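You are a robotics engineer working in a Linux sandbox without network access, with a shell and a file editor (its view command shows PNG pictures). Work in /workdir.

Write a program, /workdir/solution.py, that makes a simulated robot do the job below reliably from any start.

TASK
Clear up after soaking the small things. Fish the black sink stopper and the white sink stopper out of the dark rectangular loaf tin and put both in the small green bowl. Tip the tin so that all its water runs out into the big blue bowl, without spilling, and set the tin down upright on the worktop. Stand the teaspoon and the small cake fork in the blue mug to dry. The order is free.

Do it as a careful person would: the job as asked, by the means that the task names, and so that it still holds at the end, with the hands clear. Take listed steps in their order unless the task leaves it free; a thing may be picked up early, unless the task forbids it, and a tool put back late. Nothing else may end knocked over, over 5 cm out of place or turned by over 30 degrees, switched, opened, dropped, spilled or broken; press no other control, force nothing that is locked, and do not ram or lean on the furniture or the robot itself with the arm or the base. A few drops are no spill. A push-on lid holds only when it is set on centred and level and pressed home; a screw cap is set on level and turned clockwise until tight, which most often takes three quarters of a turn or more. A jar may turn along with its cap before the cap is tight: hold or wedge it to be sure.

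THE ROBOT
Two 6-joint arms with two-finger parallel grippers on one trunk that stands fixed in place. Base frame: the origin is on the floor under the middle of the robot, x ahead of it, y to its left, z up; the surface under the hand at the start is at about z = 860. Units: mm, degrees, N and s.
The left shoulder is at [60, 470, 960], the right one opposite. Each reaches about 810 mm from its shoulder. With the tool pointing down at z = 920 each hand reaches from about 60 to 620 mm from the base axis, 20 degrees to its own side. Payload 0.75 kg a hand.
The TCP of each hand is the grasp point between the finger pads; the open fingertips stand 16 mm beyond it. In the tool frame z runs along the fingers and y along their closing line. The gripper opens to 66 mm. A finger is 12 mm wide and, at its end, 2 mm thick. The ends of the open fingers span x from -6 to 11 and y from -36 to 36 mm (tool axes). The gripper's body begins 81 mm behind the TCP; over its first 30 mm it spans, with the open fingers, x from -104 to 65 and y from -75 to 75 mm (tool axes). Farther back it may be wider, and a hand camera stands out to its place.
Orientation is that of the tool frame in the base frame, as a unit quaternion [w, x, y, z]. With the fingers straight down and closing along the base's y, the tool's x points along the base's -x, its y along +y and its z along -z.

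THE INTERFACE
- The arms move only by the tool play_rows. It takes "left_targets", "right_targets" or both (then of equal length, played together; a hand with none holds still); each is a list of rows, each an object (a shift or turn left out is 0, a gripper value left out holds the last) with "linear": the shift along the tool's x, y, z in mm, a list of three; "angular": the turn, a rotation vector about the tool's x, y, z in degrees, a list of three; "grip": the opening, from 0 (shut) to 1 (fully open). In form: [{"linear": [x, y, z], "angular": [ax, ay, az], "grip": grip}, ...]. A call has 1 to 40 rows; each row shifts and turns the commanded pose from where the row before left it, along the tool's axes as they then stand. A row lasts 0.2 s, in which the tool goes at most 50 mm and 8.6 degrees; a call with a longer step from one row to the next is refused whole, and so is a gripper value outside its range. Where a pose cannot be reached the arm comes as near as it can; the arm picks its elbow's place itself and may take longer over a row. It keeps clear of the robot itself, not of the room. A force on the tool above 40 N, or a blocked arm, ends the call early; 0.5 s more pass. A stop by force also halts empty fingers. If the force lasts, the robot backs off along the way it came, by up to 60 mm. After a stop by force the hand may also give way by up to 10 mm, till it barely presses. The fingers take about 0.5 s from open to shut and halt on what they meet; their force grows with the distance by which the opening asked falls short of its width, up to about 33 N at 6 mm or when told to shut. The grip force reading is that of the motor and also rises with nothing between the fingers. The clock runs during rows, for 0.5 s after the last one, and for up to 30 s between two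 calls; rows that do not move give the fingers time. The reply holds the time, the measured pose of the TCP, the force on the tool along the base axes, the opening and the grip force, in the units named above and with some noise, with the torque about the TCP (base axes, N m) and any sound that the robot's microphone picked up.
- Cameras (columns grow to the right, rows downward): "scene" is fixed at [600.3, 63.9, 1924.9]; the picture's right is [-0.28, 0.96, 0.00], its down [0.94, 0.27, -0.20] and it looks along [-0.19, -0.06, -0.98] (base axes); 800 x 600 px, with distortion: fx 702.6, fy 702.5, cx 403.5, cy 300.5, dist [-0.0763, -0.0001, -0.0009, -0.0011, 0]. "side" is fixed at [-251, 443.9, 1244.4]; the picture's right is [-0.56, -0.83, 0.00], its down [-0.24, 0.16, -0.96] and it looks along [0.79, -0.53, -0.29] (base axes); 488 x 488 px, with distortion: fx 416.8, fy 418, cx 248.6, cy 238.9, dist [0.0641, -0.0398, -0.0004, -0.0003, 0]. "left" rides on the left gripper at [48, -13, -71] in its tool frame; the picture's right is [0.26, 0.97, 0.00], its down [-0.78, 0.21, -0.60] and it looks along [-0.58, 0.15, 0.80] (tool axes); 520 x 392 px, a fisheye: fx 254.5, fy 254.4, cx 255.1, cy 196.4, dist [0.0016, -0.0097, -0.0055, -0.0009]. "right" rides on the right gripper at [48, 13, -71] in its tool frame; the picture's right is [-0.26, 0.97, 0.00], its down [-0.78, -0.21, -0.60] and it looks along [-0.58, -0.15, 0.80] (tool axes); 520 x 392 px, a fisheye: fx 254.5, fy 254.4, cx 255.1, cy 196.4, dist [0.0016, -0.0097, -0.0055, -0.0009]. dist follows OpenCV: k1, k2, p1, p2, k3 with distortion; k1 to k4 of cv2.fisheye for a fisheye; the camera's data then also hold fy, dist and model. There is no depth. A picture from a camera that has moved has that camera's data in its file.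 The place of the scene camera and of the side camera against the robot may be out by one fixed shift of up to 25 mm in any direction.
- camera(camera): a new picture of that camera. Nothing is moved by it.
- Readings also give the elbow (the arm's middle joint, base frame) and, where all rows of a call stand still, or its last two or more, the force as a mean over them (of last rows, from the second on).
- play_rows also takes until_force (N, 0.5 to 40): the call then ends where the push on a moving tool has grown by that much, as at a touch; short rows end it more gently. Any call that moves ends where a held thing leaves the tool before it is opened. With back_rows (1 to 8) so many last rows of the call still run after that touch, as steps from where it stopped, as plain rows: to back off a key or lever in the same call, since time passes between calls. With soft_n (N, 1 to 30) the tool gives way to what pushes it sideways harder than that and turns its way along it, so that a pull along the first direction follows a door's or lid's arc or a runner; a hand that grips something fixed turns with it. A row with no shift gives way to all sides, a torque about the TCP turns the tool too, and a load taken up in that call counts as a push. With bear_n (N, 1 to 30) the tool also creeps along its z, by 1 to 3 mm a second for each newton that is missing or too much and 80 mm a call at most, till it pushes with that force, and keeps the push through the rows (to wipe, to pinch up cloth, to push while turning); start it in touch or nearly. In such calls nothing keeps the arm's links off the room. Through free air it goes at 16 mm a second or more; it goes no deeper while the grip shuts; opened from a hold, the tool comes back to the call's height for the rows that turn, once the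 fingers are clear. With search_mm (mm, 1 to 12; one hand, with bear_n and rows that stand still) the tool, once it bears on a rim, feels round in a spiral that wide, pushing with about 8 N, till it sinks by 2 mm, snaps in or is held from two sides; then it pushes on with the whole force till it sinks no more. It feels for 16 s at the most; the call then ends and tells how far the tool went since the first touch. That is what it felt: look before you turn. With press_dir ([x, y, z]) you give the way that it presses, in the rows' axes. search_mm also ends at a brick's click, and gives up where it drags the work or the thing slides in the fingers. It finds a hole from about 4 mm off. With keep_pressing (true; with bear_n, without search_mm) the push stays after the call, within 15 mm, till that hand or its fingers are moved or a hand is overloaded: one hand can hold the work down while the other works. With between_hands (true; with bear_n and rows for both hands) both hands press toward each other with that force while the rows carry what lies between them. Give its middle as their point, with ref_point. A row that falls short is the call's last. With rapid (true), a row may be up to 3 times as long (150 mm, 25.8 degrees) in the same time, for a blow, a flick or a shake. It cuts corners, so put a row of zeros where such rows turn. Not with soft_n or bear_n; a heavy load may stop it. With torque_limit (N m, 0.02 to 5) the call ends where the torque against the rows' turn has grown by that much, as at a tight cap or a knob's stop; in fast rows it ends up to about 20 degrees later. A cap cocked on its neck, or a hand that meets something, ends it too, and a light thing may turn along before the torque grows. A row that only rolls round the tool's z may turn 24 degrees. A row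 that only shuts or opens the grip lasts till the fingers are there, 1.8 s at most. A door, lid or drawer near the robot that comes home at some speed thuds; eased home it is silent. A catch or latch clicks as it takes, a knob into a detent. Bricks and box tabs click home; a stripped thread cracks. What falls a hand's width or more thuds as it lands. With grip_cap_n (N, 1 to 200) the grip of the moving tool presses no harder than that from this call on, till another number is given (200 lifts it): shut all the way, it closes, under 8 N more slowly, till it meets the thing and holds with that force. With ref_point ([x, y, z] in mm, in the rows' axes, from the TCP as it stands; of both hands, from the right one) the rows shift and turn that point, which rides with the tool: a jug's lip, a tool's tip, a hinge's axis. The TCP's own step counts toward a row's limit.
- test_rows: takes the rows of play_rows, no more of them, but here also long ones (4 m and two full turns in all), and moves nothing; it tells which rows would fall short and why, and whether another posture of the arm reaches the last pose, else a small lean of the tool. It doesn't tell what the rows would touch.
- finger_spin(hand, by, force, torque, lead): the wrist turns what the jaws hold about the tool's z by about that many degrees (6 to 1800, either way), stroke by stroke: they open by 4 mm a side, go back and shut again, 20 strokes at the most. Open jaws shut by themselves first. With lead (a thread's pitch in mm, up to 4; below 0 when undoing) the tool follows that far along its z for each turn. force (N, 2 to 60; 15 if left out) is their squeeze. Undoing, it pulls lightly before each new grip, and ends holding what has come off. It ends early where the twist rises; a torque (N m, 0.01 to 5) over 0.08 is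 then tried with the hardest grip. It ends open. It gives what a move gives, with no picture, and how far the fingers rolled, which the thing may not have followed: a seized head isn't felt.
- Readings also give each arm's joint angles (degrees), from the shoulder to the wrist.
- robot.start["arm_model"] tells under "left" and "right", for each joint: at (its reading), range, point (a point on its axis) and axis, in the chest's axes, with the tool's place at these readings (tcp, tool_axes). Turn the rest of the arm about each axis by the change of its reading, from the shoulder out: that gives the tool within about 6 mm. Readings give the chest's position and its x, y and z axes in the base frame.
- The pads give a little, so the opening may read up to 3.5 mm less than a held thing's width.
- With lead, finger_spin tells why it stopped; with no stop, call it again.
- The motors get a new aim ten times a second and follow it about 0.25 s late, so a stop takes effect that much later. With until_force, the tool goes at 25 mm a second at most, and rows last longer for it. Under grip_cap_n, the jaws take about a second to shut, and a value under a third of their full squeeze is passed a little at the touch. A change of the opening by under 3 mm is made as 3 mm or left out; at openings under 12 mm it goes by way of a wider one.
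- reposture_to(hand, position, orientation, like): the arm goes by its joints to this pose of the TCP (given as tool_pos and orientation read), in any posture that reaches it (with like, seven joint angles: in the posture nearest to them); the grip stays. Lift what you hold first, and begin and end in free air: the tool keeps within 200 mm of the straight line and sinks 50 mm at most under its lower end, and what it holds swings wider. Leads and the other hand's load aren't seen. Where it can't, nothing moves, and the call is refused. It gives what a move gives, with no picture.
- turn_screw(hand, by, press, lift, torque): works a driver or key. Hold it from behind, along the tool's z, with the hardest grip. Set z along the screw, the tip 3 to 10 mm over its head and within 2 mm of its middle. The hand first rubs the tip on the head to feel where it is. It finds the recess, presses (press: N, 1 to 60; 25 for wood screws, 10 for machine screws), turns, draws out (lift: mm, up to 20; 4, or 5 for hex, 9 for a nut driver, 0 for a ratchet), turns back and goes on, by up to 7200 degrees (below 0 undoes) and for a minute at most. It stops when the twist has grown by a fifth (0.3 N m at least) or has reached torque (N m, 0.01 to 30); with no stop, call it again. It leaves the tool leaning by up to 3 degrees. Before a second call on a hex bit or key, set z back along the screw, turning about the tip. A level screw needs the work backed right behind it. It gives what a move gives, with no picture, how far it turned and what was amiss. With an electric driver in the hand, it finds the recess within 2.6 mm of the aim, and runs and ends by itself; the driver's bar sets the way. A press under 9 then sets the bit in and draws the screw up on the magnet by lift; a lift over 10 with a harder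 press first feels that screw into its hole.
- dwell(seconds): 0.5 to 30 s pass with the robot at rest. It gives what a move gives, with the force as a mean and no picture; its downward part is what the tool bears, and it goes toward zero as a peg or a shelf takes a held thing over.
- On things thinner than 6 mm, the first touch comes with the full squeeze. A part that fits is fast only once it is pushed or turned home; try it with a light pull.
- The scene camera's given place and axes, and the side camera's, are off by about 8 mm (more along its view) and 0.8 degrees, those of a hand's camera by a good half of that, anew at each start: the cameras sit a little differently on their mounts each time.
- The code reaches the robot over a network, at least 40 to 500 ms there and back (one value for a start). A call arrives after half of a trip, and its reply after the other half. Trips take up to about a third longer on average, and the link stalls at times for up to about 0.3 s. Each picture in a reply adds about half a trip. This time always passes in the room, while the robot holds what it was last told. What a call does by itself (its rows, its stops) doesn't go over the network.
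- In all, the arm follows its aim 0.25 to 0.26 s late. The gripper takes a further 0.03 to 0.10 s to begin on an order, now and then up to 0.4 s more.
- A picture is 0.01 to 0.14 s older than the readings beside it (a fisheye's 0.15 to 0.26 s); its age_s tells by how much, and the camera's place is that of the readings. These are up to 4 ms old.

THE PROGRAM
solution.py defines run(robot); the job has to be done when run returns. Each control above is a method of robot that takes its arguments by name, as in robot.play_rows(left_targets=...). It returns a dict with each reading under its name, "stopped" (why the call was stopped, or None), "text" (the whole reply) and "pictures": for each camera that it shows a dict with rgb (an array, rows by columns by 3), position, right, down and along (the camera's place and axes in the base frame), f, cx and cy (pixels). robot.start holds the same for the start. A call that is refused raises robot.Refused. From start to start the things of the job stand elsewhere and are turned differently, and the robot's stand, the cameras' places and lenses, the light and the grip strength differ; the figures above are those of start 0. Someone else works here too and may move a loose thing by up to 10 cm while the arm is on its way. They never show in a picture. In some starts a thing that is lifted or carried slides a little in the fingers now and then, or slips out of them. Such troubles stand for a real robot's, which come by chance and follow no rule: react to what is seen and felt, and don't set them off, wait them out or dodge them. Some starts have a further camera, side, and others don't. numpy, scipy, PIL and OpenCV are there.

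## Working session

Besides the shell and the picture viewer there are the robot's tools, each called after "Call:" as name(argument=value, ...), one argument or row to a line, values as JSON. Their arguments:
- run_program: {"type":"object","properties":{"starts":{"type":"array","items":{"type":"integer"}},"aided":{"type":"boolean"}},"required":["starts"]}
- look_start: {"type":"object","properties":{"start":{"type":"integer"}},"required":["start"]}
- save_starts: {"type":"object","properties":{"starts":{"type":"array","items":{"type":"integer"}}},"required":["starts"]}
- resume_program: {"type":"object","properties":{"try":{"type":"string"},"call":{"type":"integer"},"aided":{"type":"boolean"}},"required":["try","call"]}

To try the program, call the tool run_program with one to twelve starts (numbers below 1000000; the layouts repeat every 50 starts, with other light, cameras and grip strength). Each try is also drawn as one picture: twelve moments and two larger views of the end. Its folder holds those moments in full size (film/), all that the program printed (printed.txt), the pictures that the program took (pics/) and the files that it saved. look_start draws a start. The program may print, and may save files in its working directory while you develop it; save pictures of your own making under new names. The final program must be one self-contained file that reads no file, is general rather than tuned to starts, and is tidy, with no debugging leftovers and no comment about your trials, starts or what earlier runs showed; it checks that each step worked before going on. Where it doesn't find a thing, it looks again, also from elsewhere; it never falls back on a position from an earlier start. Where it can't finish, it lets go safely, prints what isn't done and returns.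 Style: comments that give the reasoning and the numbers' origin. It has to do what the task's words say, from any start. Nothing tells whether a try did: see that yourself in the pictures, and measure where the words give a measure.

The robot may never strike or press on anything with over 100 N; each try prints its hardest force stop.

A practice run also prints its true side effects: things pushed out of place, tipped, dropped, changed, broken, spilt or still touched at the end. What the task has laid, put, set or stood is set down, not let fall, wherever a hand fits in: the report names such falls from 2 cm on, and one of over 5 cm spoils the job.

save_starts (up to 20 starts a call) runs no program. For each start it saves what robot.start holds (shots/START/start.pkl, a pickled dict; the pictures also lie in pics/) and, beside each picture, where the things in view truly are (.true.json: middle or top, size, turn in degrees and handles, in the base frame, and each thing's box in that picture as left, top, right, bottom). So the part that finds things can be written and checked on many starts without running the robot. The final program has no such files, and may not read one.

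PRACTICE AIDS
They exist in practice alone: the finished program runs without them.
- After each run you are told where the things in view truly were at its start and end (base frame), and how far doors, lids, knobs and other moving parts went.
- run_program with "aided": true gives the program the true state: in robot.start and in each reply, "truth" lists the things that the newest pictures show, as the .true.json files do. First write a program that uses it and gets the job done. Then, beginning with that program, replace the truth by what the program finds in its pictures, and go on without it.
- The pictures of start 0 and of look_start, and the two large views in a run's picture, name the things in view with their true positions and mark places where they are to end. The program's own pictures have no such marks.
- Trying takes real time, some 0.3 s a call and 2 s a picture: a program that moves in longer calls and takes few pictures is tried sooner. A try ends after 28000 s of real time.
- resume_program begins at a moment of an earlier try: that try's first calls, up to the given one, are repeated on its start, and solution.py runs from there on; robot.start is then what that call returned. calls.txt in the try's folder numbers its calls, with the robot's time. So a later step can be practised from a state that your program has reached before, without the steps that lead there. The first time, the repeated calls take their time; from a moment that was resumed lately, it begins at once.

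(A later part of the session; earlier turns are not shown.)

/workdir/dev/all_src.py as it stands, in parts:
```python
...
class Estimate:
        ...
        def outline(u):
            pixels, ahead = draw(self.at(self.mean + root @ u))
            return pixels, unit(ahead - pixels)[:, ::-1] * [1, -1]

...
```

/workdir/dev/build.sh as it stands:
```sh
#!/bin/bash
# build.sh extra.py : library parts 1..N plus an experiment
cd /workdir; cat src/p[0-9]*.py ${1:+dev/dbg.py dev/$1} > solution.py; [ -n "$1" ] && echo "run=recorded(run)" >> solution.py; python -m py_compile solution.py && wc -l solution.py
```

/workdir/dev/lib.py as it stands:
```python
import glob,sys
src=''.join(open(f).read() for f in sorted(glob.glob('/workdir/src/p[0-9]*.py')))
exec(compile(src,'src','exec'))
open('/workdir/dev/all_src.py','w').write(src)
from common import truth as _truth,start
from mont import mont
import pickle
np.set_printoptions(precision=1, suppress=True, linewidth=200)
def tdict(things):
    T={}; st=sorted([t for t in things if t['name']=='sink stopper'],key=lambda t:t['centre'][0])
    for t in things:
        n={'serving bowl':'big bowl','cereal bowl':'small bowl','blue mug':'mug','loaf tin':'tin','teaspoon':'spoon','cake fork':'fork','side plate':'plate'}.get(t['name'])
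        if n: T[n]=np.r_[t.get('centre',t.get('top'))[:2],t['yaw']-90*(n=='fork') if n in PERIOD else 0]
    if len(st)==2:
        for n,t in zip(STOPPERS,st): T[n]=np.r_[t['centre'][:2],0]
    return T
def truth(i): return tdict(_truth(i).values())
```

```bash
cd /workdir/src; cat p04* p05*
```

```text
# ---------------------------------------------------------------------------------------------
# What is known of the room. The cameras and the arms are each off by a centimetre and some
# degrees, so their errors are estimated along with the things' places, in one Kalman filter
# that is fed with the edges of the things, whose sizes and heights are known.
# ---------------------------------------------------------------------------------------------


class Estimate:
    """Mean and covariance of named groups of unknowns."""

    def __init__(self):
        self.slots, self.mean, self.cov = {}, np.zeros(0), np.zeros((0, 0))

    def __getitem__(self, name):
        return self.mean[self.slots[name]]

    def __contains__(self, name):
        return name in self.slots

    def fade(self, name, keep, spread):
        """Keep this share of a group's value and let it wander by `spread`."""
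        i = self.slots[name]
        self.mean[i] *= keep
        self.cov[i] *= keep
        self.cov[:, i] *= keep
        self.cov[i, i] += np.square(spread)

    def put(self, name, value, spread):
        """Set a group anew, unrelated to all the others."""
        if name not in self:
            self.slots[name] = len(self.mean) + np.arange(len(value))
            self.mean, self.cov = np.pad(self.mean, (0, len(value))), np.pad(self.cov, (0, len(value)))
        self.fade(name, 0, spread)
        self.mean[self.slots[name]] = value

    def at(self, mean):
        other = copy.copy(self)
        other.mean = mean
        return other

    def fitted(self, picture, draw, names, rough=True, faint=1.5):
        """The estimate after matching edges, and for each edge point whether it was found.

        draw(estimate) gives the pixels of the edge points and of a step along each edge. It
        depends on the groups in `names`. The unknowns u count standard deviations.
        """
        root = np.linalg.cholesky(self.cov)

        def outline(u):
            pixels, ahead = draw(self.at(self.mean + root @ u))
            return pixels, unit(ahead - pixels)[:, ::-1] * [1, -1]

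        def slopes(u):
            mean = self.mean + root @ u
            used = np.concatenate([self.slots[name] for name in names])
            here = draw(self.at(mean))[0]
            steps = [draw(self.at(mean + step))[0] - here for step in 0.01 * np.eye(len(mean))[used]]
            return np.stack(steps, -1) / 0.01 @ root[used]

        u = np.zeros(len(self.mean))
        if rough:
            # Edges are only caught from a few pixels off. So first try a grid, 3 pixels fine and
            # 3 deviations wide, along the three ways in which the drawing is most likely off.
            (pixels, normals), slope = outline(u), slopes(u)
            across = np.einsum("pi,piu->pu", normals, slope)
            _, spreads, ways = np.linalg.svd(across / np.sqrt(len(pixels)), full_matrices=False)
            steps = [np.linspace(-3, 3, 2 * min(int(s) + 1, 14) + 1) for s in spreads[:3]]
            grid = np.array(list(itertools.product(*steps)))
            tried = pixels + np.einsum("piw,gw->gpi", slope @ ways[:3].T, grid)
            field = edge_directions(cv2.GaussianBlur(picture.tone, (0, 0), 1.5), faint)
            agreement = (sample(field * picture.clear[..., None], tried) * normals).sum(-1)
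            u = grid[np.argmax(agreement.clip(0).mean(-1) - 0.004 * (grid**2).sum(1))] @ ways[:3]

        slope = slopes(u)
        for reach in (6, 4, 3, 2):
            pixels, normals = outline(u)
            offsets, strengths = picture.edges(pixels, normals, reach)
            across = np.einsum("pi,piu->pu", normals, slope)
            seen = offsets + across @ u
            for _ in range(4):
                # Cauchy weights drop stray edges. An edge point counts as good to 1 pixel, though
                # it scatters less, since its neighbours share its bias.
                misses = seen - across @ u
                weights = strengths / (1 + (3 * misses / reach)**2)
                information = np.eye(len(u)) + across.T @ (weights[:, None] * across)
                u = np.linalg.solve(information, across.T @ (weights * seen))
        result = copy.deepcopy(self)
        result.mean = self.mean + root @ u
        result.cov = root @ np.linalg.solve(information, root.T)
        return result, (np.abs(misses) < 1.5) & (strengths > 0.15)


LEAST_VIEW = 0.3  # the share of an outline that has to be in view to tell anything


def placed(place):
    return shift(place[0], place[1]) @ turn(z=place[2])


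class World:
    # What the joint offsets leave unexplained of a hand's pose (mm, degrees): flex and play.
    FLEX = np.array([1.5, 1.5, 1.5, 0.35, 0.35, 0.35])

    def __init__(self, start):
        self.known = Estimate()
        self.mount, self.last_joints = {}, {}
        self.lying = set()  # the things that stand or lie where they were last seen
        # The spreads are those that the robot's description gives for its cameras and joints.
        self.known.put("scene", np.zeros(6), [16, 16, 18, 0.8, 0.8, 0.8])
        for side in SHOULDER:
            self.mount[side] = inverse(read_pose(start, side)) @ Picture(start["pictures"][side]).given
            self.last_joints[side] = joints_for(side, read_pose(start, side))
            self.known.put((side, "mount"), np.zeros(6), [5, 3, 5, 0.4, 0.4, 0.4])
            self.known.put((side, "joints"), np.zeros(6), [1.3, 1.3, 1.3, 4, 4, 4])
            self.known.put((side, "foot"), np.zeros(3), [2.5, 2.5, 2.5])
            self.known.put((side, "flex"), np.zeros(6), self.FLEX)

    def __getitem__(self, name):
        """A thing's pose on the worktop, at z = 0."""
        return placed(self.known[name])

    def true_tool(self, side, q, known=None):
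        known = known or self.known
        tool = nudged(forward(side, q + known[side, "joints"]), known[side, "flex"])
        return shift(*known[side, "foot"]) @ tool

    def read_joints(self, side, tool):
        """The joint readings at which the tool truly has this pose."""
        tool = nudged(shift(*-self.known[side, "foot"]) @ tool, -self.known[side, "flex"])
        return joints_for(side, tool) - self.known[side, "joints"]

    def arm_moved(self, side, q):
        """Flex that was seen in one posture says little of a posture 40 degrees away."""
        keep = np.exp(-length(q - self.last_joints[side]) / 40 - 0.02)
        self.known.fade((side, "flex"), keep, self.FLEX * np.sqrt(1 - keep**2))
        self.last_joints[side] = q

    def lens(self, side, known=None):
        """The hand camera's pose in its tool frame."""
        return nudged(self.mount[side], (known or self.known)[side, "mount"])

    def camera(self, name, picture, known=None):
        known = known or self.known
        if name not in SHOULDER:
            return nudged(picture.given, known[name])
        q = joints_for(name, picture.given @ inverse(self.mount[name]))
        return self.true_tool(name, q, known) @ self.lens(name, known)

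    def fit_mount(self, side, picture, opening):
        """Learn how the camera sits on the hand from the fingers' silhouettes."""
        edges = np.concatenate([edge(line, 3) for line in both_fingers(FINGER_OUTLINE, opening)])

        def draw(known):
            return picture.project(self.lens(side, known), np.cumsum(edges, 1).swapaxes(0, 1))

        # Against the wall the silhouette is far stronger than the edges within the fingers.
        known, found = self.known.fitted(picture, draw, [(side, "mount")], faint=15.0)
        if found.mean() > 0.6:
            self.known = known
        return found.mean()

    def in_view(self, camera, picture, name):
        """Which points of a thing's outline the picture should show."""
        eye, points = self.camera(camera, picture), apply(self[name], OUTLINE[name][:, 0])
        # From flatter than 17 degrees a rim can't be told from the wall below it.
        return picture.shows(picture.project(eye, points)) & (unit(origin(eye) - points)[:, 2] > 0.3)

    def fit_things(self, camera, picture, names, rough=True):
        """Learn from these things' edges in a picture. Tell for each what share of them was found.

        A thing that has been moved or is covered matches in few points. It is left out. If that
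        goes for most of what is in view, the match as a whole is false and nothing is learnt.
        """
        edges, shares = {}, {}
        for name in sorted(names):
            good = self.in_view(camera, picture, name)
            if good.mean() > LEAST_VIEW:
                edges[name] = np.cumsum(OUTLINE[name][good], 1).swapaxes(0, 1)

        def draw(trial):
            points = [apply(placed(trial[name]), edges[name]) for name in edges]
            return picture.project(self.camera(camera, picture, trial), np.concatenate(points, 1))

        own = [camera] if camera not in SHOULDER else [
            (camera, group) for group in ("mount", "joints", "foot", "flex")]
        in_view = sum(points.shape[1] for points in edges.values())
        while sum(points.shape[1] for points in edges.values()) > in_view / 2:
            result, found = self.known.fitted(picture, draw, own + list(edges), rough)
            parts = np.split(found, np.cumsum([e.shape[1] for e in edges.values()])[:-1])
            shares.update(zip(edges, map(np.mean, parts)))
            good = {name: edges[name] for name in edges if shares[name] > 0.5}
            if len(good) == len(edges):
                self.known = result
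                return shares
            edges = good
        return {name: min(share, 0.5) for name, share in shares.items()}

    def note(self, name, place):
        """Take a thing's place from a search. If that is as expected, what was known is kept."""
        place = np.array(place)
        self.lying.add(name)
        if name in self.known:
            off, period = place - self.known[name], PERIOD.get(name)
            off[2] = (off[2] + period / 2) % period - period / 2 if period else 0
            if length(off[:2]) < 5 and abs(off[2]) < 5:
                self.known.fade(name, 1, [2, 2, 1 if name in PERIOD else 0])
                return
            place[2] = self.known[name][2] + off[2]
        self.known.put(name, place, [100, 100, 10 if name in PERIOD else 0.01])

    def fit_mug_handle(self, camera, picture):
        """Turn the mug to where a narrow blue streak stands out from it."""
        turns = np.arange(0, 360, 5.0)
        points = apply(self["mug"] @ turn(z=turns), MUG_HANDLE)
        rgb = sample(picture.rgb, picture.project(self.camera(camera, picture), points))
        blue = ((rgb[..., 2] - rgb[..., 0]) / (rgb.sum(-1) + 30)).mean(-1)
        streak = blue - (np.roll(blue, 4) + np.roll(blue, -4)) / 2
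        if streak.max() > 0.15:  # the handle makes 0.3, the mug's own wall under 0.1
            self.known.mean[self.known.slots["mug"][2]] += turns[np.argmax(streak)]

    def gaps(self, points, shapes=OBSTACLES):
        """How far each point is from the nearest vessel's wall, inside or outside of it."""
        gap = np.full(points.shape[:-1], 1000.0)
        for name, offset, half, radius, top, narrowing in shapes:
            if name not in self.lying:
                continue
            local = apply(inverse(self[name] @ shift(offset)), points)
            beyond = np.abs(local[..., :2]) - half
            out = length(beyond.clip(0)) + beyond.max(-1).clip(None, 0) - radius
            above = local[..., 2] - top
            if narrowing is None:
                here = np.hypot(out.clip(0), above.clip(0)) + np.maximum(out, above).clip(None, 0)
            else:
                within = -out - np.polyval(narrowing, above.clip(None, 0) / (WORKTOP - top))
                here = np.hypot(np.where(out < 0, within.clip(0), out), above.clip(0))
                here = np.where((out < 0) & (above < 0), within, here)
            gap = np.minimum(gap, here)
        return gap


def read_pose(reply, side):
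    pose = shift(*reply[side + "_tool_pos"])
    pose[:3, :3] = Rotation.from_quat(np.roll(reply[side + "_orientation"], -1)).as_matrix()
    return pose


# ---------------------------------------------------------------------------------------------
# Moving an arm. Poses are true poses in the room; the World turns them into the arm's own terms.
# ---------------------------------------------------------------------------------------------

FULL_OPENING, EMPTY_OPENING = 66.0, 1.0
CLEAR_HEIGHT = 1010.0  # above the vessels and above cutlery that stands in the mug
EASY_SPAN = 560.0  # from shoulder to wrist, with the elbow still bent by 45 degrees
TOO_COSTLY = 100.0


class Setback(Exception):
    """A step did not work out; it may be tried again."""


class Moved(Setback):
    """A thing is no longer where it was seen."""


class Lost(Setback):
    """No camera finds a thing."""


class Plan:
    """The cheapest of some options. `further` adds to an option's cost and is slow to reckon."""

    def __init__(self, options, costs, further=lambda option: 0.0):
        self.cost, self.option = TOO_COSTLY, None
        for i in np.argsort(costs):
            if costs[i] >= self.cost:
                break
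            cost = costs[i] + further(options[i])
            if cost < self.cost:
                self.cost, self.option = cost, options[i]

    def best(self, what):
        if self.option is None:
            raise Setback(f"there is no way to {what}")
        return self.option


def between(first, last, shares):
    change = difference(last, first)
    return np.array([nudged(first, change * share) for share in shares])


def shortage(margin, least, ample):
    """A cost: 0 for an ample margin, rising to 1 at the least one, and TOO_COSTLY below that."""
    return np.clip((ample - margin) / (ample - least), 0, None)**2 + TOO_COSTLY * (margin < least)


def choices(**values):
    """All combinations of these values, as one array for each."""
    return [a.ravel() for a in np.meshgrid(*values.values(), indexing="ij")]


def carried(pose, balls):
    return np.c_[apply(pose, balls[:, :3]), balls[:, 3]]


class Arm:
    def __init__(self, robot, world, side):
        self.robot, self.world, self.side = robot, world, side
        self.read(robot.start)
        self.command = self.q  # the joint angles that the next row starts from
        self.trim = np.zeros(6)  # what is added to them to make up for sag and friction
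        self.load = np.zeros((0, 4))  # what is held, as balls in the tool frame
        self.taken_at = None  # the tool's pose at which that was taken
        self.mishaps = []  # joint angles at which something went wrong

    def read(self, reply):
        self.q = joints_for(self.side, read_pose(reply, self.side))
        self.opening = reply[self.side + "_grip_width"]
        self.world.arm_moved(self.side, self.q)

    @property
    def tool(self):
        return self.world.true_tool(self.side, self.q)

    def play(self, joints, opening=None, rest=0):
        """Run through these joint angles, one set a row, and then rest for some rows."""
        joints = [self.command, *joints]
        joints += joints[-1:] * rest
        poses = forward(self.side, np.array(joints))
        rows = [{"linear": origin(step).tolist(), "angular": rotation_vector(step).tolist()}
                for step in inverse(poses[:-1]) @ poses[1:]]
        if opening is not None:
            rows[0]["grip"] = opening / FULL_OPENING
        for first in range(0, len(rows), 40):
            part = rows[first:first + 40]
            reply = self.robot.play_rows(**{self.side + "_targets": part})
            self.read(reply)
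            self.command = joints[first + len(part)]
            if reply["stopped"]:  # the next row then starts from the measured pose
                self.command, self.trim = self.q, np.zeros(6)
            if len(self.load) and self.opening < EMPTY_OPENING:
                self.load = self.load[:0]
                raise Setback(f"it has slipped out of the {self.side} hand")
            if reply["stopped"]:
                self.mishaps.append(self.q)
                raise Setback(f"the {self.side} arm {reply['stopped']}")
            lag = difference(read_pose(reply, self.side), poses[first + len(part)])
            if length(lag[:3]) > 60 or length(lag[3:]) > 12:  # twice the sag under the full tin
                raise Setback(f"the {self.side} arm doesn't follow")

    def follow(self, joints, speed, spin, **options):
        """Run along finely spaced joint angles at up to speed mm/s and spin degrees/s."""
        joints = np.r_[[self.command], np.clip(joints + self.trim, JOINT_LOW, JOINT_HIGH)]
        poses = forward(self.side, joints)
        steps = inverse(poses[:-1]) @ poses[1:]
        spans = np.maximum(length(origin(steps)) / speed, length(rotation_vector(steps)) / spin)
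        times = np.r_[0, np.cumsum(spans + 1e-6)]
        # Rows last 0.2 s. The first and last three are shorter, for a soft start and stop.
        count = int(np.ceil(times[-1] / 0.2)) + 3
        pace = np.minimum(np.minimum(np.arange(count), np.arange(count)[::-1]) + 0.7, 3.7)
        moments = np.cumsum(pace) / pace.sum() * times[-1]
        self.play(np.stack([np.interp(moments, times, q) for q in joints.T], -1), **options)

    def lowest(self, poses):
        """The height of the lowest point of hand and load."""
        balls = np.concatenate([*hand_balls(self.opening), self.load])
        return (apply(poses, balls[:, :3])[..., 2] - balls[:, 3]).min(-1)

    def swing(self, pose, speed=200.0, spin=38.0, **options):
        """Go to a pose by turning each joint evenly, but without dipping down on the way."""
        self.trim = np.zeros(6)
        joints = np.linspace(self.command, self.world.read_joints(self.side, pose), 40)
        poses = self.world.true_tool(self.side, joints)
        lowest = self.lowest(poses)
        lift = (min(CLEAR_HEIGHT + 15, lowest[0], lowest[-1]) - lowest).clip(0)
        self.follow(self.world.read_joints(self.side, shift(z=lift) @ poses), speed, spin, **options)

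    def glide(self, poses, speed=100.0, spin=25.0, **options):
        """Go in straight lines through one pose or several."""
        poses = [self.world.true_tool(self.side, self.command - self.trim), *np.reshape(poses, (-1, 4, 4))]
        path = [between(a, b, np.linspace(0, 1, 13)) for a, b in zip(poses, poses[1:])]
        joints = self.world.read_joints(self.side, np.concatenate(path))
        if np.abs(np.diff(joints, axis=0)).max() > 45:
            raise Setback(f"the {self.side} arm can't go that way")
        self.follow(joints, speed, spin, **options)

    def retrim(self):
        """Aim beyond by as much as each joint now trails. That stays alike while it goes one way."""
        self.trim = np.clip(self.command - self.q, -6, 6)

    def above(self, pose, height):
        """A pose this much higher, and up to 80 mm nearer where the elbow would be nearly straight."""
        pose = shift(z=height) @ pose
        wrist = origin(pose) - HAND * pose[:3, 2] - SHOULDER[self.side]
        excess = length(wrist[:2]) - np.sqrt(max(EASY_SPAN**2 - wrist[2]**2, 0))
        return shift(*-np.clip(excess, 0, 80) * unit(wrist[:2])) @ pose

    def rise(self):
        """Go up till hand and load are above everything."""
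        for _ in range(3):
            tool = self.tool
            missing = CLEAR_HEIGHT - self.lowest(tool)
            if missing <= 0:
                return
            self.retrim()
            # On turning upward the joints trail the other way, which costs some 20 mm.
            self.glide([shift(z=max(missing - 30, 0)) @ tool, self.above(tool, missing + 30)])

    def touch_down(self, pose):
        """From just above, lower the fingertips onto the surface that they should meet at `pose`."""
        for depth in (4, 7, 10, 13):
            self.glide(shift(z=-depth) @ pose, speed=30)
            if origin(self.tool)[2] - origin(pose)[2] + depth > 3:
                break
        # Fingers that press would scrape as they shut. Friction keeps the arm down without it.
        self.play([self.q])
        self.trim = np.zeros(6)

    def grip(self, opening):
        self.play([], opening=opening, rest=2)

    def strain(self, poses):
        """What these poses cost: much near the end of a joint's range, or with a straight elbow.

        There the joints' friction alone reads as a force near the 40 N that stop the arm. Postures
        near a mishap cost more too, so that the next attempt is a different one.
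        """
        q = self.world.read_joints(self.side, poses)
        return (shortage(np.minimum(q - JOINT_LOW, JOINT_HIGH - q).min(-1), 3, 25)
                + 3 * shortage(q[..., 2], 28, 68)
                + sum(2 * np.exp(-(length(q - mishap) / 12)**2) for mishap in self.mishaps))

    def crowding(self, poses, opening, shapes=OBSTACLES):
        """What these poses cost for bringing the hand near the vessels or the worktop."""
        *fingers, body = hand_balls(opening)
        fingers = np.concatenate(fingers)
        near = self.world.gaps(apply(poses, fingers[:, :3]), shapes) - fingers[:, 3]
        centres = apply(poses, body[:, :3])
        # Low clutter that isn't looked for stands up to 20 mm above the worktop.
        far = np.minimum(self.world.gaps(centres, shapes), centres[..., 2] - WORKTOP - 20) - body[:, 3]
        return 2 * shortage(near.min(-1), 0, 12) + 4 * shortage(far.min(-1), 0, 28)

    def parts(self):
        """The arm's links, hand and load as groups of balls in the room."""
        elbow, wrist, _ = links(self.side, self.q + self.world.known[self.side, "joints"])
        joints = np.c_[[SHOULDER[self.side], origin(elbow), origin(wrist)], [70, 60, 55]]
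        return [joints[:2], joints[1:], *(carried(self.tool, balls) for balls in hand_balls(self.opening))]
```

```bash
cd /workdir/src; cat p06* p07*
```

```text
# ---------------------------------------------------------------------------------------------
# Finding things, and bringing a hand to them
# ---------------------------------------------------------------------------------------------

REACHED = ((250.0, -620.0), (780.0, 620.0))  # the corners of the worktop that the hands can reach
# An outline scores about 0.95 on its own thing, and less where it lies before the bright floor.
# Elsewhere a small outline scores up to 0.8, a large one up to 0.6.
GOOD_MATCH = {**dict.fromkeys(OUTLINE, 0.8), "tin": 0.7, "small bowl": 0.62, "big bowl": 0.6, "plate": 0.6}
SURE_MATCH = 0.9  # asked of a thing that should no longer be lying about
# Hand poses that together show the worktop, each with its wrist bent another way: the arm's heading
# and the hand's beyond that, both toward the robot's middle, and the hand's lean.
OUTLOOKS = ((35, -5, 20), (10, 50, 15), (62, -55, 15), (55, 5, 25), (25, 0, -10), (0, -10, 20))


class Lookout:
    def __init__(self, robot):
        self.robot = robot
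        self.world = World(robot.start)
        self.arms = {side: Arm(robot, self.world, side) for side in SHOULDER}
        self.scene = None  # the scene camera's last picture
        self.done = set()  # the things that have been brought where they belong

    def check_mount(self, arm):
        """Hold the fingers up before the bright wall, to see where the camera sits on the hand."""
        for heading, lean in ((10, 65), (25, 75), (-10, 55), (0, 85)):
            arm.swing(shift(*SHOULDER[arm.side]) @ turn(z=heading) @ shift(320, 0, 250)
                      @ pointing(0, lean), rest=1, opening=FULL_OPENING)
            picture = Picture(self.robot.camera(camera=arm.side)["pictures"][arm.side])
            if self.world.fit_mount(arm.side, picture, arm.opening) > 0.9:
                return

    def outlooks(self, arm):
        """Bring the hand to each of the outlooks in turn."""
        for heading, gaze, lean in OUTLOOKS:
            arm.swing(shift(*SHOULDER[arm.side]) @ turn(z=heading * MIRROR[arm.side]) @ shift(340, 0, 170)
                      @ pointing(gaze * MIRROR[arm.side], lean), rest=1)
            yield

    def calibrate(self):
        """Learn the arms' errors from afar, where many things are in view and none can be mistaken."""
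        for arm in self.arms.values():
            self.check_mount(arm)
            self.park(arm)
        self.survey()
        for side, arm in self.arms.items():
            good_views = 0
            for _ in self.outlooks(arm):
                shares = self.world.fit_things(side, self.picture(side), self.world.lying)
                good_views += sum(share > 0.7 for share in shares.values()) >= 2
                if good_views == 3:
                    break
            self.park(arm)

    def park(self, arm):
        """Out to the arm's own side, in front of the worktop and out of the scene camera's way."""
        heading = -25 * MIRROR[arm.side]
        pose = shift(*SHOULDER[arm.side]) @ turn(z=heading) @ shift(210, 0, 190) @ pointing(0)
        if length(origin(pose) - origin(arm.tool)) > 50:
            arm.rise()
            arm.swing(pose, opening=None if len(arm.load) else FULL_OPENING)

    def picture(self, camera):
        """A new picture, with the robot and what it holds marked as covered."""
        picture = Picture(self.robot.camera(camera=camera)["pictures"][camera])
        eye = self.world.camera(camera, picture)
        for side, arm in self.arms.items():
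            if side == camera:
                for line in both_fingers(FINGER_COVER, arm.opening):
                    picture.hide(picture.project(self.world.lens(side), edge(line, 6)[:, 0]))
            elif camera == "scene":
                self.scene = picture
                for balls in arm.parts():
                    picture.hide_balls(eye, balls)
            if len(arm.load) and camera in (side, "scene"):
                picture.hide_balls(eye, carried(arm.tool, arm.load))
        return picture

    def survey(self, camera="scene", names=tuple(OUTLINE)):
        """Search a picture all over for these things, and tell which of them it shows."""
        world, picture = self.world, self.picture(camera)
        if camera in SHOULDER:
            world.fit_things(camera, picture, world.lying - set(names))
        seen = set()
        # The vessels come first: they set the picture's scale right for the small things.
        for groups in ([[name] for name in VESSELS], [STOPPERS, CUTLERY]):
            eye, found = world.camera(camera, picture), {}
            for group in groups:
                found.update(self.tell_apart(picture, eye, [name for name in group if name in names]))
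            for name, place in found.items():
                world.note(name, place)
            world.fit_things(camera, picture, found, rough=False)
            seen.update(found)
            # A bright rim looks much like a handle. The tin's is 8 mm wide, within its outline.
            for name in world.lying & set(VESSELS):
                rim = apply(world[name], OUTLINE[name][:, 0] * [*(1 - 4 / TIN_HALF * (name == "tin")), 1])
                picture.hide(picture.project(world.camera(camera, picture), rim), filled=False)
        if "mug" in seen:
            world.fit_mug_handle(camera, picture)
        return seen

    def tell_apart(self, picture, eye, names):
        """The places of things that look alike: the best matches that don't share one spot."""
        options = []
        for name in names:
            matches = [match for match in picture.search(eye, name, *REACHED)
                       if self.plausible(name, match[1:3])]
            # At a fixed score a thing may also be out of sight.
            unseen = SURE_MATCH if name in self.done - {"tin"} else GOOD_MATCH[name]
            options.append([(unseen, name, None), *((match[0], name, match[1:]) for match in matches)])

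        def score(pick):
            spots = [place[:2] for _, _, place in pick if place is not None]
            apart = all(length(a - b) > 20 for a, b in itertools.combinations(spots, 2))
            return apart * sum(option[0] for option in pick)

        best = max(itertools.product(*options), key=score)
        return {name: place for _, name, place in best if place is not None}

    def plausible(self, name, spot):
        """Loose things don't lie on a vessel's rim, nor are they sought where they belong."""
        if name in VESSELS:
            return True
        home = HOME[name]
        if home in self.world.lying and length(spot - origin(self.world[home])[:2]) < ROUND[home][0]:
            return False
        return self.world.gaps(np.r_[spot, KNOB_TOP][None])[0] > 5

    def find(self, *names):
        """See where everything is. What the scene camera misses of these, the hands look for."""
        missing = set(names) - self.survey()
        for side, arm in self.arms.items():
            for _ in self.outlooks(arm) if missing else ():
                missing -= self.survey(side, missing)
                if not missing:
                    break
            self.park(arm)
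        if missing:
            raise Lost(f"no camera finds the {' and the '.join(sorted(missing))}")

    def in_tin(self, name):
        """Whether a thing that hasn't been put away was last seen in the tin, or never seen."""
        if name in self.done or name not in self.world.known or "tin" not in self.world.known:
            return name not in self.done
        return all(np.abs(origin(inverse(self.world["tin"]) @ self.world[name])[:2]) < TIN_HALF)

    def inside(self, vessel):
        """The tones that the scene camera last saw through a round vessel's mouth."""
        radius, top = ROUND[vessel]
        spots = np.stack(choices(x=np.linspace(-0.9, 0.9, 41), y=np.linspace(-0.9, 0.9, 41)), -1)
        spots = spots[length(spots) < 0.9] * radius
        points = apply(self.world[vessel], np.c_[spots, np.full(len(spots), top)])
        return sample(self.scene.tone, self.scene.project(self.world.camera("scene", self.scene), points[None]))[0]

    def match_near(self, camera, picture, name):
        """The place that suits a thing's outline best within 40 mm of where it was, if any does."""
        world, spot = self.world, self.world.known[name][:2]
        matches = picture.search(world.camera(camera, picture), name, spot - 40, spot + 40, pull=0.001)
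        for twins in (STOPPERS, CUTLERY):  # they look alike, so the other one's spot doesn't count
            for twin in world.lying & set(twins) - {name} if name in twins else ():
                matches = matches[length(matches[:, 1:3] - world.known[twin][:2]) > 20]
        return matches[0, 1:] if len(matches) and matches[0, 0] > 0.7 else None

    def look(self, arm, name):
        """See to a thing's place, by the hand's camera or the scene's. Tell how far it is off."""
        world, missed = self.world, False
        for camera in (arm.side, "scene"):
            picture = self.picture(camera)
            world.fit_things(camera, picture, world.lying - {name})
            if world.in_view(camera, picture, name).mean() <= LEAST_VIEW:
                continue
            known, match = copy.deepcopy(world.known), self.match_near(camera, picture, name)
            # From the scene camera the hand half covers the thing, and a search is easily misled.
            # The edges that are left can still bear out the place.
            trusted = match is not None and camera != "scene"
            world.note(name, match if trusted else known[name])
            share = world.fit_things(camera, picture, [name], rough=False).get(name, 0)
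            if share > (0.35 if trusted else 0.5):
                off = world.known[name] - known[name]
                return length(off[:2]) + abs(off[2])
            world.known, missed = known, missed or share < 0.25 or match is not None
        if missed:
            raise Moved(f"the {name} isn't where it was")
        return 0.0

    def viewpoint(self, arm, name, grasp):
        """A pose like `grasp`, well above the vessels, from which the camera sees all of a thing."""
        thing = apply(self.world[name], OUTLINE[name][:, 0])
        ahead, aside, back, tip = choices(ahead=np.arange(-90, 91, 30), aside=[-40, 0, 40],
                                          back=[140, 180, 220], tip=[-30, -15, 0, 15, 30])
        poses = moved_to(grasp, thing.mean(0)) @ turn(y=tip) @ shift(ahead, aside, -back)
        x, y, z = np.moveaxis(apply(inverse(poses @ self.world.lens(arm.side)), thing), -1, 0)
        # The camera's view is clear from 42 to 12 degrees above its axis, and between the fingers.
        up, sideways = np.degrees(np.arctan2(-y, z)), np.degrees(np.arctan2(np.abs(x), z))
        hidden = (up > 40) | (sideways > 40) | ((up < 14) & (sideways > 14)) | (up < -20)
        cost = (arm.strain(poses) + 6 * hidden.mean(-1) + (tip / 60)**2
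                + (length(origin(poses) - origin(grasp) - [0, 0, 150]) / 150)**2
                + TOO_COSTLY * (arm.lowest(poses) < CLEAR_HEIGHT))
        return Plan(poses, cost).best(f"look at the {name}")

    def size_up(self, name, plan):
        """Choose an arm and a grip, and look from close by that the thing is where the plan has it."""
        arm = min(self.arms.values(), key=lambda arm: plan(arm).cost)
        for _ in range(3):
            grip = plan(arm).best(f"take the {name}")
            arm.swing(self.viewpoint(arm, name, self.world[name] @ grip), rest=1, opening=FULL_OPENING)
            if self.look(arm, name) < 15:
                return arm, grip
        raise Moved(f"the {name} doesn't stay in place")

    def close_in(self, arm, name, poses, opening=None):
        """Go through these poses, given in a thing's frame, and see at each that it has stayed."""
        for pose in poses:
            for _ in range(3):
                arm.glide(self.world[name] @ pose, speed=70, rest=1, opening=opening)
                off = self.look(arm, name)
                arm.retrim()
                if off > 25:
                    raise Moved(f"the {name} has moved")
                if off < 8:
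                    break

    def take_hold(self, arm, name, widths, balls):
        """Shut the fingers on a thing, and make sure by their opening that it is between them."""
        opening = arm.opening
        arm.grip(0)
        if not widths[0] <= arm.opening <= widths[1]:
            arm.mishaps.append(arm.q)
            arm.grip(opening)
            raise Setback(f"the fingers didn't get hold of the {name}")
        arm.load = carried(inverse(arm.tool) @ self.world[name], balls)
        arm.taken_at = arm.tool
        self.world.lying.discard(name)

    def bring(self, arm, vessel, plan, heights):
        """Lower what is held into a vessel in these steps. If that is moved, find it anew."""
        arm.rise()
        for _ in range(3):
            release = plan().best(f"reach into the {vessel}")
            arm.swing(arm.above(self.world[vessel] @ release, heights[0]), rest=1)
            try:
                if self.look(arm, vessel) < 15:
                    self.close_in(arm, vessel, shift(z=heights[1:]) @ release)
                    return
            except Moved:
                self.park(arm)
                self.find(vessel)
        raise Moved(f"the {vessel} doesn't stay in place")

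    def let_go(self, arm, opening):
        arm.load = arm.load[:0]
        arm.grip(opening)

    def put_back(self, arm):
        """Set what is held down where it was taken, gently enough for a tin with water in it."""
        arm.rise()
        above = shift(z=CLEAR_HEIGHT - WORKTOP) @ arm.taken_at
        arm.swing(above, speed=80, spin=20)
        for height in (70, 20, 0):
            arm.retrim()
            arm.glide(shift(z=height) @ arm.taken_at, speed=50)
        self.let_go(arm, min(arm.opening + 30, FULL_OPENING))

    def withdraw(self):
        """Put down what the hands still hold and take them away, starting anew after a stop."""
        for arm in self.arms.values():
            for _ in range(4):
                try:
                    if len(arm.load):
                        self.put_back(arm)
                    self.park(arm)
                    break
                except (Setback, self.robot.Refused) as setback:
                    print(f"While withdrawing: {setback}")


def outline_balls(name, radius):
    return np.c_[OUTLINE[name][:, 0], np.full(len(OUTLINE[name]), radius)]


# ---------------------------------------------------------------------------------------------
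# The stoppers
# ---------------------------------------------------------------------------------------------

KNOB_OPENING = 40.0  # 12 mm to spare on either side of a knob
KNOB_RELEASE = 26.0
KNOB_WIDTHS = (9.0, 19.0)


def plan_stopper_release(arm, name, grip):
    """The tool's pose, in the small bowl's frame, that sets a held stopper down."""
    bowl = arm.world["small bowl"]
    # The two lie side by side, 22 mm off the middle, where the floor has risen by some 5 mm.
    spot = shift(0, 22 if name == STOPPERS[0] else -22, SMALL_BOWL_FLOOR + 6 - TIN_FLOOR)
    # Tipping it lends the arm more reach. The edge of its disc then comes down first.
    facing, tip = choices(facing=np.arange(0, 360, 15.0), tip=[0, 10, 20])
    poses = (turn(z=bearing(origin(bowl) - SHOULDER["left"])) @ spot @ shift(z=TIN_FLOOR + 0.4 * tip)
             @ turn(y=-tip) @ turn(z=facing) @ shift(z=-TIN_FLOOR) @ grip)
    tools = bowl @ poses
    twist = arm.world.read_joints(arm.side, tools)[:, 5]
    return Plan(poses, arm.strain(tools) + arm.strain(shift(z=100) @ tools)
                + arm.crowding(tools, KNOB_RELEASE) + (twist / 150)**2 + (tip / 12)**2)


def plan_stopper(arm, name):
    """The grip, in the stopper's frame, that takes it by its knob."""
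    stopper = arm.world[name]
    lean, swerve = choices(lean=np.arange(0, 31, 5.0), swerve=np.arange(-90, 91, 15.0))
    heading = bearing(origin(stopper) - SHOULDER[arm.side]) + swerve
    # The fingertips lie 3 mm off the tool's axis. They stay 4 mm above the disc.
    grips = shift(z=KNOB_TOP - 10) @ pointing(heading, lean) @ shift(-3, 0, -10)
    tools = stopper @ grips
    cost = (arm.strain(tools) + arm.strain(shift(z=120) @ tools) + arm.crowding(tools, KNOB_OPENING)
            + (lean / 40)**2 + (swerve / 150)**2)
    return Plan(grips, cost, lambda grip: plan_stopper_release(arm, name, grip).cost)


def move_stopper(lookout, name):
    arm, grip = lookout.size_up(name, lambda arm: plan_stopper(arm, name))
    lookout.close_in(arm, name, shift(z=[90, 45, 14, 0]) @ grip, KNOB_OPENING)
    lookout.take_hold(arm, name, KNOB_WIDTHS, outline_balls(name, 5))
    lookout.bring(arm, "small bowl", lambda: plan_stopper_release(arm, name, grip), [150, 70, 15, 0])
    lookout.let_go(arm, KNOB_RELEASE)
```

```bash
cd /workdir/src; cat p08* p09* p10*
```

```text
# ---------------------------------------------------------------------------------------------
# The tin
# ---------------------------------------------------------------------------------------------

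WALL_OPENING = 44.0
WALL_WIDTHS = (1.5, 9.0)
# The walls slope by 10 degrees and the flange stands out beyond them. At this lean the outer
# finger meets the flange and, 50 mm lower, the wall, so that the tin can't sag in the grip.
WALL_LEAN, WALL_DEPTH = 14.0, 50.0
CARRY_HEIGHT = 985.0  # of the tin's lowest point: 25 mm above the big bowl
# Water that stands 25 mm deep reaches a corner's rim at 20 degrees, and since the walls slope
# the last of it has left at 80.
FIRST_TILT, LAST_TILT = 14.0, 102.0
# The tilts at which the bowl is looked at again, and the degrees a second on the way to each.
POUR_STAGES = ((26.0, 6), (40.0, 5), (58.0, 6), (80.0, 10), (LAST_TILT, 14))
TIN_CORNERS = np.array([(sx * x, sy * y, z) for sx in (1, -1) for sy in (1, -1)
                        for x, y, z in ((*TIN_HALF, TIN_TOP), (*(TIN_HALF - 16), WORKTOP))])


def tipped(tilt, way):
    """The tin's pose at this tilt, for a way to pour: (downhill, heading, swerve, x, y).

    It is tipped toward its corner in the direction `downhill`. That corner's lip stays over
    (x, y), short of it by the 25 mm that the stream carries. It points to `heading` at first, and
    turns by `swerve` on the way.
    """
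    downhill, heading, swerve, x, y = np.moveaxis(way, -1, 0)
    along = np.stack([np.cos(np.radians(downhill)), np.sin(np.radians(downhill))], -1)
    lip = np.sign(along) * (TIN_HALF - 17.6) + 14 * along
    pose = (turn(z=heading + swerve * (tilt - FIRST_TILT) / (LAST_TILT - FIRST_TILT)) @ shift(-25)
            @ turn(y=tilt) @ turn(z=-downhill) @ shift(-lip[..., 0], -lip[..., 1], -TIN_TOP))
    return shift(x, y, CARRY_HEIGHT - apply(pose, TIN_CORNERS)[..., 2].min(-1)) @ pose


def plan_pour(arm, grip, lifted):
    """The way to pour with this grip, starting from the tin's pose `lifted`."""
    bowl = origin(arm.world["big bowl"])[:2]
    downhill, twist, swerve, nearer = choices(
        downhill=[a + b for a in (0, 180) for b in (-60, -45, -30, 30, 45, 60)],
        twist=np.arange(-75, 76, 15.0), swerve=np.arange(-75, 76, 25.0), nearer=[0, 20, 40, 55])
    ways = np.c_[downhill, bearing(lifted[:2, 0]) + twist + downhill, swerve,
                 bowl + nearer[:, None] * unit(SHOULDER[arm.side][:2] - bowl)]
    tilts = np.array([FIRST_TILT, 30, 50, 75, LAST_TILT])
    tools = tipped(tilts[:, None], ways) @ grip
    joints = arm.world.read_joints(arm.side, np.concatenate([0 * tools[:1] + lifted @ grip, tools]))
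    travel = np.abs(np.diff(joints, axis=0)).max(-1)
    # Over a long side the water would come in a broad sheet, so the lip is best led lengthwise.
    cost = (arm.strain(tools).max(0) + (travel.sum(0) / 250)**2 + TOO_COSTLY * (travel.max(0) > 120)
            + (nearer / 45)**4 + (swerve / 120)**2 + 0.5 * np.sin(np.radians(downhill))**4)
    few = np.argsort(cost)[:100]
    return Plan(ways[few], cost[few] + arm.crowding(tools[:, few], 5, BESIDE_TIN).max(0))


def plan_tin(arm):
    """The grip on the middle of a long wall, in the tin's frame, that is best for pouring."""
    tin = arm.world["tin"]
    lifted = shift(z=CARRY_HEIGHT - WORKTOP) @ tin
    wall, roll, slant = choices(wall=[0, 180], roll=[0, 180], slant=np.arange(-27, 28, 9.0))
    grips = (turn(z=wall) @ shift(0, TIN_HALF[1] - 4, TIN_TOP) @ turn(x=-WALL_LEAN)
             @ shift(z=-WALL_DEPTH) @ pointing(0, slant, roll) @ shift(-3, 0, -16))
    cost = (arm.strain(tin @ grips) + arm.strain(lifted @ grips) + (slant / 40)**2
            + arm.crowding(tin @ grips, WALL_OPENING, BESIDE_TIN))
    return Plan(grips, cost, lambda grip: plan_pour(arm, grip, lifted).cost)


def free_place(arm, place, grip):
    """A place for the tin near this one, with room to the other vessels."""
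    x, y = choices(x=np.arange(-60, 61, 6.0), y=np.arange(-120, 121, 6.0))
    places = shift(x, y) @ place
    room = arm.world.gaps(apply(places, OUTLINE["tin"][:, 0]), BESIDE_TIN).min(-1)
    cost = shortage(room, 5, 35) + arm.strain(places @ grip) + (np.hypot(x, y) / 60)**2
    return Plan(places, cost).best("set the tin down")


def pour_out(lookout, arm, grip, lifted):
    """Tip the tin over the big bowl, and bring it back level whatever happens."""
    lookout.look(arm, "big bowl")
    way = plan_pour(arm, grip, lifted).best("pour into the big bowl")
    arm.retrim()
    arm.glide(tipped(FIRST_TILT, way) @ grip, speed=60, spin=12, rest=1)
    passed = [FIRST_TILT]
    try:
        for tilt, spin in POUR_STAGES:
            if lookout.look(arm, "big bowl") > 15:
                raise Moved("the big bowl has moved")
            arm.retrim()
            tilts = np.linspace(passed[-1], tilt, 4)[1:]
            arm.glide(tipped(tilts, way) @ grip, speed=60, spin=spin)
            passed.extend(tilts)
        arm.play([], rest=15)  # 3 s for the last drops
        lookout.done.add("tin")
    finally:
        for tilts in np.array_split(passed[::-1], min(len(passed), 2)):
            arm.glide(shift(z=20) @ tipped(tilts, way) @ grip)
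            arm.retrim()
        arm.glide(shift(z=15) @ lifted @ grip, speed=80, spin=20, rest=1)


def set_tin_down(lookout, arm, grip, place):
    try:
        lookout.look(arm, "big bowl")
    except Moved:
        lookout.survey(names=ROUND)
    place = free_place(arm, place, grip)
    for height in (90, 45, 18, -6):
        arm.retrim()
        arm.glide(shift(z=height) @ place @ grip, speed=25 + height / 2)
    lookout.let_go(arm, WALL_OPENING)
    lookout.world.note("tin", [*origin(place)[:2], bearing(place[:2, 0])])
    arm.glide(arm.tool @ shift(z=-80))


def empty_tin(lookout, name):
    world = lookout.world
    arm, grip = lookout.size_up(name, plan_tin)
    lookout.close_in(arm, name, grip @ shift(z=[-110, -70, -40, -14, 0]), WALL_OPENING)
    lookout.take_hold(arm, name, WALL_WIDTHS, np.c_[TIN_CORNERS, np.zeros(8)])
    # The big bowl's rim may nearly overhang the tin, which therefore moves aside as it rises.
    place = free_place(arm, world[name], grip)
    lifted = shift(z=CARRY_HEIGHT - WORKTOP) @ place
    arm.trim = np.zeros(6)
    arm.glide([shift(z=30) @ world[name] @ grip, shift(z=80) @ place @ grip], speed=50)
    arm.retrim()
    arm.glide(lifted @ grip, speed=50, rest=1)
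    try:
        pour_out(lookout, arm, grip, lifted)
    finally:
        if len(arm.load):
            set_tin_down(lookout, arm, grip, place)


# ---------------------------------------------------------------------------------------------
# The cutlery
# ---------------------------------------------------------------------------------------------

HANDLE_OPENING = 26.0  # 7 mm to spare on either side of a handle
HANDLE_WIDTHS = (4.0, 13.0)  # one that has rolled onto its edge reads 2 mm, and is let go again
NECK_WIDTHS = (1.0, 13.0)
# A piece is best held this far from its middle: standing in the mug, that is 25 mm above the rim.
HANDLE_SPOT = -42.0
DRAG_COST = 5.0  # a piece is only dragged about if taking it where it lies would cost more


def plan_cutlery_release(arm, grip, second):
    """The tool's pose, in the mug's frame, that stands a held piece in it head down."""
    facing, tilt = choices(facing=np.arange(0, 360, 10.0), tilt=[5, 10, 15, 20, 25])
    # The piece's top leans away from the hand, so that it falls clear of the fingers. Its tip goes
    # in on the hand's side: a head that has sagged in the grip then still finds the mug's mouth,
    # and the second piece passes the head of the first.
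    tip = shift(14, 0, MUG_FLOOR + 13) if second else shift(7, 0, MUG_FLOOR + 7)
    poses = turn(z=facing) @ tip @ turn(y=90 - tilt) @ shift(-CUTLERY_HALF, 0, -WORKTOP - 5) @ grip
    mug = arm.world["mug"]
    cost = arm.strain(mug @ poses) + arm.strain(shift(z=120) @ mug @ poses) + ((tilt - 15) / 20)**2
    few = np.argsort(cost)[:40]
    return Plan(poses[few], cost[few] + arm.crowding(mug @ poses[few], HANDLE_OPENING))


def cutlery_grips(arm, place, second, spots):
    """Grips in a piece's frame, with the fingertips on the worktop, and their cost at this place."""
    spot, lean, sway, roll = choices(spot=spots, lean=np.arange(-30, 41, 5.0), sway=[0, -4, 4, -7, 7],
                                     roll=[0, 180])
    # The hand's rail is level with the mug's rim, and swaying aside takes its end up and away.
    # But a flat handle that is pinched edge to edge rolls over from a sway of about 7 degrees on.
    # A lean lowers the rear corner of a fingertip, which is 10 mm wide, and a sway one finger.
    height = 5 * np.sin(np.radians(abs(lean))) + HANDLE_OPENING / 2 * np.sin(np.radians(abs(sway)))
    grips = shift(spot, 0, WORKTOP + height) @ turn(x=sway) @ pointing(0, lean, roll) @ shift(-3, 0, -16)
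    tools = place @ grips
    cost = (arm.strain(tools) + arm.strain(shift(z=120) @ tools) + arm.crowding(tools, HANDLE_OPENING)
            + np.abs(spot - HANDLE_SPOT)**0.5 / 3.5 + (lean / 50)**2 + (sway / 5)**4)
    if second:  # brushing the first piece does no harm, so this never forbids a grip
        cost += np.minimum(arm.crowding(tools, HANDLE_OPENING, STANDING_CUTLERY), 6)
    return grips, cost


def plan_cutlery(arm, place, second):
    """The grip that takes a piece from this place into the mug."""
    grips, cost = cutlery_grips(arm, place, second, HANDLE_SPOT + np.array([0, -14, 12]))
    return Plan(grips, cost, lambda grip: plan_cutlery_release(arm, grip, second).cost)


def plan_dragging(arm, name, goal, second):
    """Any grip, from a piece's end to its neck, with which it can be dragged to the goal."""
    spots = np.arange(-62, 11, 10.0)
    grips, cost = cutlery_grips(arm, arm.world[name], second, spots)
    return Plan(grips, np.maximum(cost, cutlery_grips(arm, goal, second, spots)[1]))


def easiest_place(lookout, name, second):
    """From where a piece is best taken: where it lies, or a free place nearby."""
    world = lookout.world
    x, y = choices(x=np.arange(-90, 91, 30.0), y=np.arange(-90, 91, 30.0))
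    own = apply(world[name], OUTLINE[name][::3, 0])
    others = np.concatenate([apply(world[other], OUTLINE[other][:, 0]) for other in world.lying - {name}])
    passed = np.concatenate([apply(shift(x * share, y * share), own) for share in (0.5, 1)], 1)
    room = np.minimum(world.gaps(passed), length(passed[:, :, None, :2] - others[:, :2]).min(-1)).min(-1)
    # The worktop's front edge isn't looked for, but it lies beyond all that stands on it.
    too_near = passed[..., 0].min(-1) < min(others[:, 0].min(), own[:, 0].min())
    cost = DRAG_COST + (np.hypot(x, y) / 80)**2 + shortage(room, 6, 40) + TOO_COSTLY * too_near
    return Plan(shift(x, y) @ world[name], cost * (np.hypot(x, y) > 0),
                lambda place: min(plan_cutlery(arm, place, second).cost for arm in lookout.arms.values())
                ).best(f"take the {name}")


def pinch(lookout, name, plan, widths):
    arm, grip = lookout.size_up(name, plan)
    lookout.close_in(arm, name, shift(z=[90, 45, 12]) @ grip, HANDLE_OPENING)
    arm.touch_down(lookout.world[name] @ grip)
    lookout.take_hold(arm, name, widths, outline_balls(name, 3))
    return arm, grip


def stand_cutlery(lookout, name):
    world, second = lookout.world, bool(lookout.done & set(CUTLERY))
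    goal = easiest_place(lookout, name, second)
    if not np.allclose(goal, world[name]):
        arm, grip = pinch(lookout, name, lambda arm: plan_dragging(arm, name, goal, second), NECK_WIDTHS)
        arm.glide([shift(z=6) @ arm.tool, shift(z=6) @ goal @ grip], speed=40)
        lookout.let_go(arm, HANDLE_OPENING)
        lookout.park(arm)
        lookout.find(name)
    arm, grip = pinch(lookout, name, lambda arm: plan_cutlery(arm, world[name], second), HANDLE_WIDTHS)
    lookout.bring(arm, "mug", lambda: plan_cutlery_release(arm, grip, second), [140, 100, 35, 0])
    lookout.let_go(arm, HANDLE_OPENING)


# ---------------------------------------------------------------------------------------------
# The job
# ---------------------------------------------------------------------------------------------

# The spoon goes into the mug first, since the fork's narrow head slips in beside it more easily.
CHORES = {**dict.fromkeys(STOPPERS, move_stopper), "tin": empty_tin, **dict.fromkeys(CUTLERY, stand_cutlery)}
ROUNDS, ATTEMPTS = 2, 4
# The change of tone, over a fiftieth of a vessel's mouth, that shows something new in it. Grain
# makes up to half of this; clear water changes the least.
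ARRIVAL = {"small bowl": 20.0, "big bowl": 7.0, "mug": 15.0}


def do_chore(lookout, name):
    """Do one chore, and see that it has worked."""
    home = HOME[name]
    lookout.find(name, home)
    before = lookout.inside(home)
    CHORES[name](lookout, name)
    lookout.done.add(name)
    lookout.withdraw()
    seen = lookout.survey()
    lookout.done -= seen - {"tin"}  # what lies about, or has fallen out again, isn't done
    after = lookout.inside(home)
    change = np.percentile(np.abs(after - before * np.median(after / before)), 98)
    if name == "tin":
        # Tipping it once more would bring no more water, so these doubts are only told.
        if name not in seen:
            print("The tin isn't seen to stand upright.")
        if change < ARRIVAL[home]:
            print("The tin was tipped right over, but its water isn't seen in the big bowl.")
    elif change < ARRIVAL[home] or name not in lookout.done:
        lookout.done.discard(name)
        raise Setback(f"it isn't seen in the {home}")


def persist(lookout, name, step):
    """Try a step till it has worked, clearing the hands away after each setback."""
    for _ in range(ATTEMPTS):
        try:
            return step()
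        except (Setback, lookout.robot.Refused) as setback:
            print(f"{name}: {setback}")
            lookout.withdraw()
            if isinstance(setback, Lost) or name in lookout.done:
                return


def run(robot):
    lookout = Lookout(robot)
    persist(lookout, "looking round", lookout.calibrate)
    for name in list(CHORES) * ROUNDS:
        # A stopper that is still in the tin would go out with the water.
        waiting = name == "tin" and any(lookout.in_tin(stopper) for stopper in STOPPERS)
        if name not in lookout.done and not waiting:
            persist(lookout, name, lambda: do_chore(lookout, name))
    left = [name for name in CHORES if name not in lookout.done]
    print("Not done: " + ", ".join(left) if left else "All done.")
```

```bash
cd /workdir; cp -r src old/src_d; cat > /tmp/head.txt <<'EOF'
"""Clear up after soaking: stoppers into the small bowl, water into the big one, cutlery into the mug.

Every thing is found by its outline. The arms read their poses a centimetre and some degrees off,
so each picture also corrects a model of the arms, and each approach is checked from close by.
Grips and paths are chosen as the cheapest of many, by the arm's strain and the room that is left.
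After each chore the scene camera has to see its result; otherwise the chore is tried again.
"""

EOF
cat /tmp/head.txt src/p01_geometry.py > /tmp/p01 && mv /tmp/p01 src/p01_geometry.py; dev/build.sh; cd dev; cat calls.py | head -40; cat /workdir/runs/025_start12/printed.txt | head -40
```

```text
1413 solution.py
from lib import *
def load(run):
    d=f'/workdir/runs/{run}'; return pickle.load(open(d+'/rec.pkl','rb')),pickle.load(open(d+'/meta.pkl','rb'))
def where(m): return '>'.join(x.split(':')[0][:9]+(':'+x.split(':')[1] if k==0 else '') for k,x in enumerate([x for x in m if x.split(':')[0] not in('run','play','follow','<lambda>','picture','persist')]))
if __name__=='__main__':
  L,M=load(sys.argv[1]); a,b=int(sys.argv[2]),int(sys.argv[3]); name=sys.argv[4] if len(sys.argv)>4 else '###'
  cmd={s:read_pose(L[0][2],s) for s in SHOULDER}
  for i,(n,k,r) in enumerate(L):
    t=['%s y%d t%s'%(np.array(t['centre']).astype(int),t['yaw'],t.get('tilt')) for t in (r.get('truth') or []) if name in t['name'] and 'centre' in t]
    if n!='play_rows':
        if a<=i<=b and len(sys.argv)>5: print(i,k.get('camera',n),*t)
        continue
    for s in SHOULDER:
        if s+'_targets' not in k: continue
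        for row in k[s+'_targets']: cmd[s]=cmd[s]@shift(*row.get('linear',[0,0,0]))@turn(*row.get('angular',[0,0,0]))
        R=read_pose(r,s); I=lambda v:str(np.round(v).astype(int).tolist()).replace(' ','')
        if a<=i<=b: print(i,where(M[i]),'t%.0f'%r['t'],'n%d'%len(k[s+'_targets']),I(origin(R)),'lag',I(difference(R,cmd[s])),'q',I(joints_for(s,R)),'w',r[s+'_grip_width'],'F',I(r[s+'_contact_force']),*t,(r['stopped'] or '')[:70])
        if r['stopped']: cmd[s]=R
spoon: the spoon has moved
spoon: the fingers didn't get hold of the spoon
All done.
```

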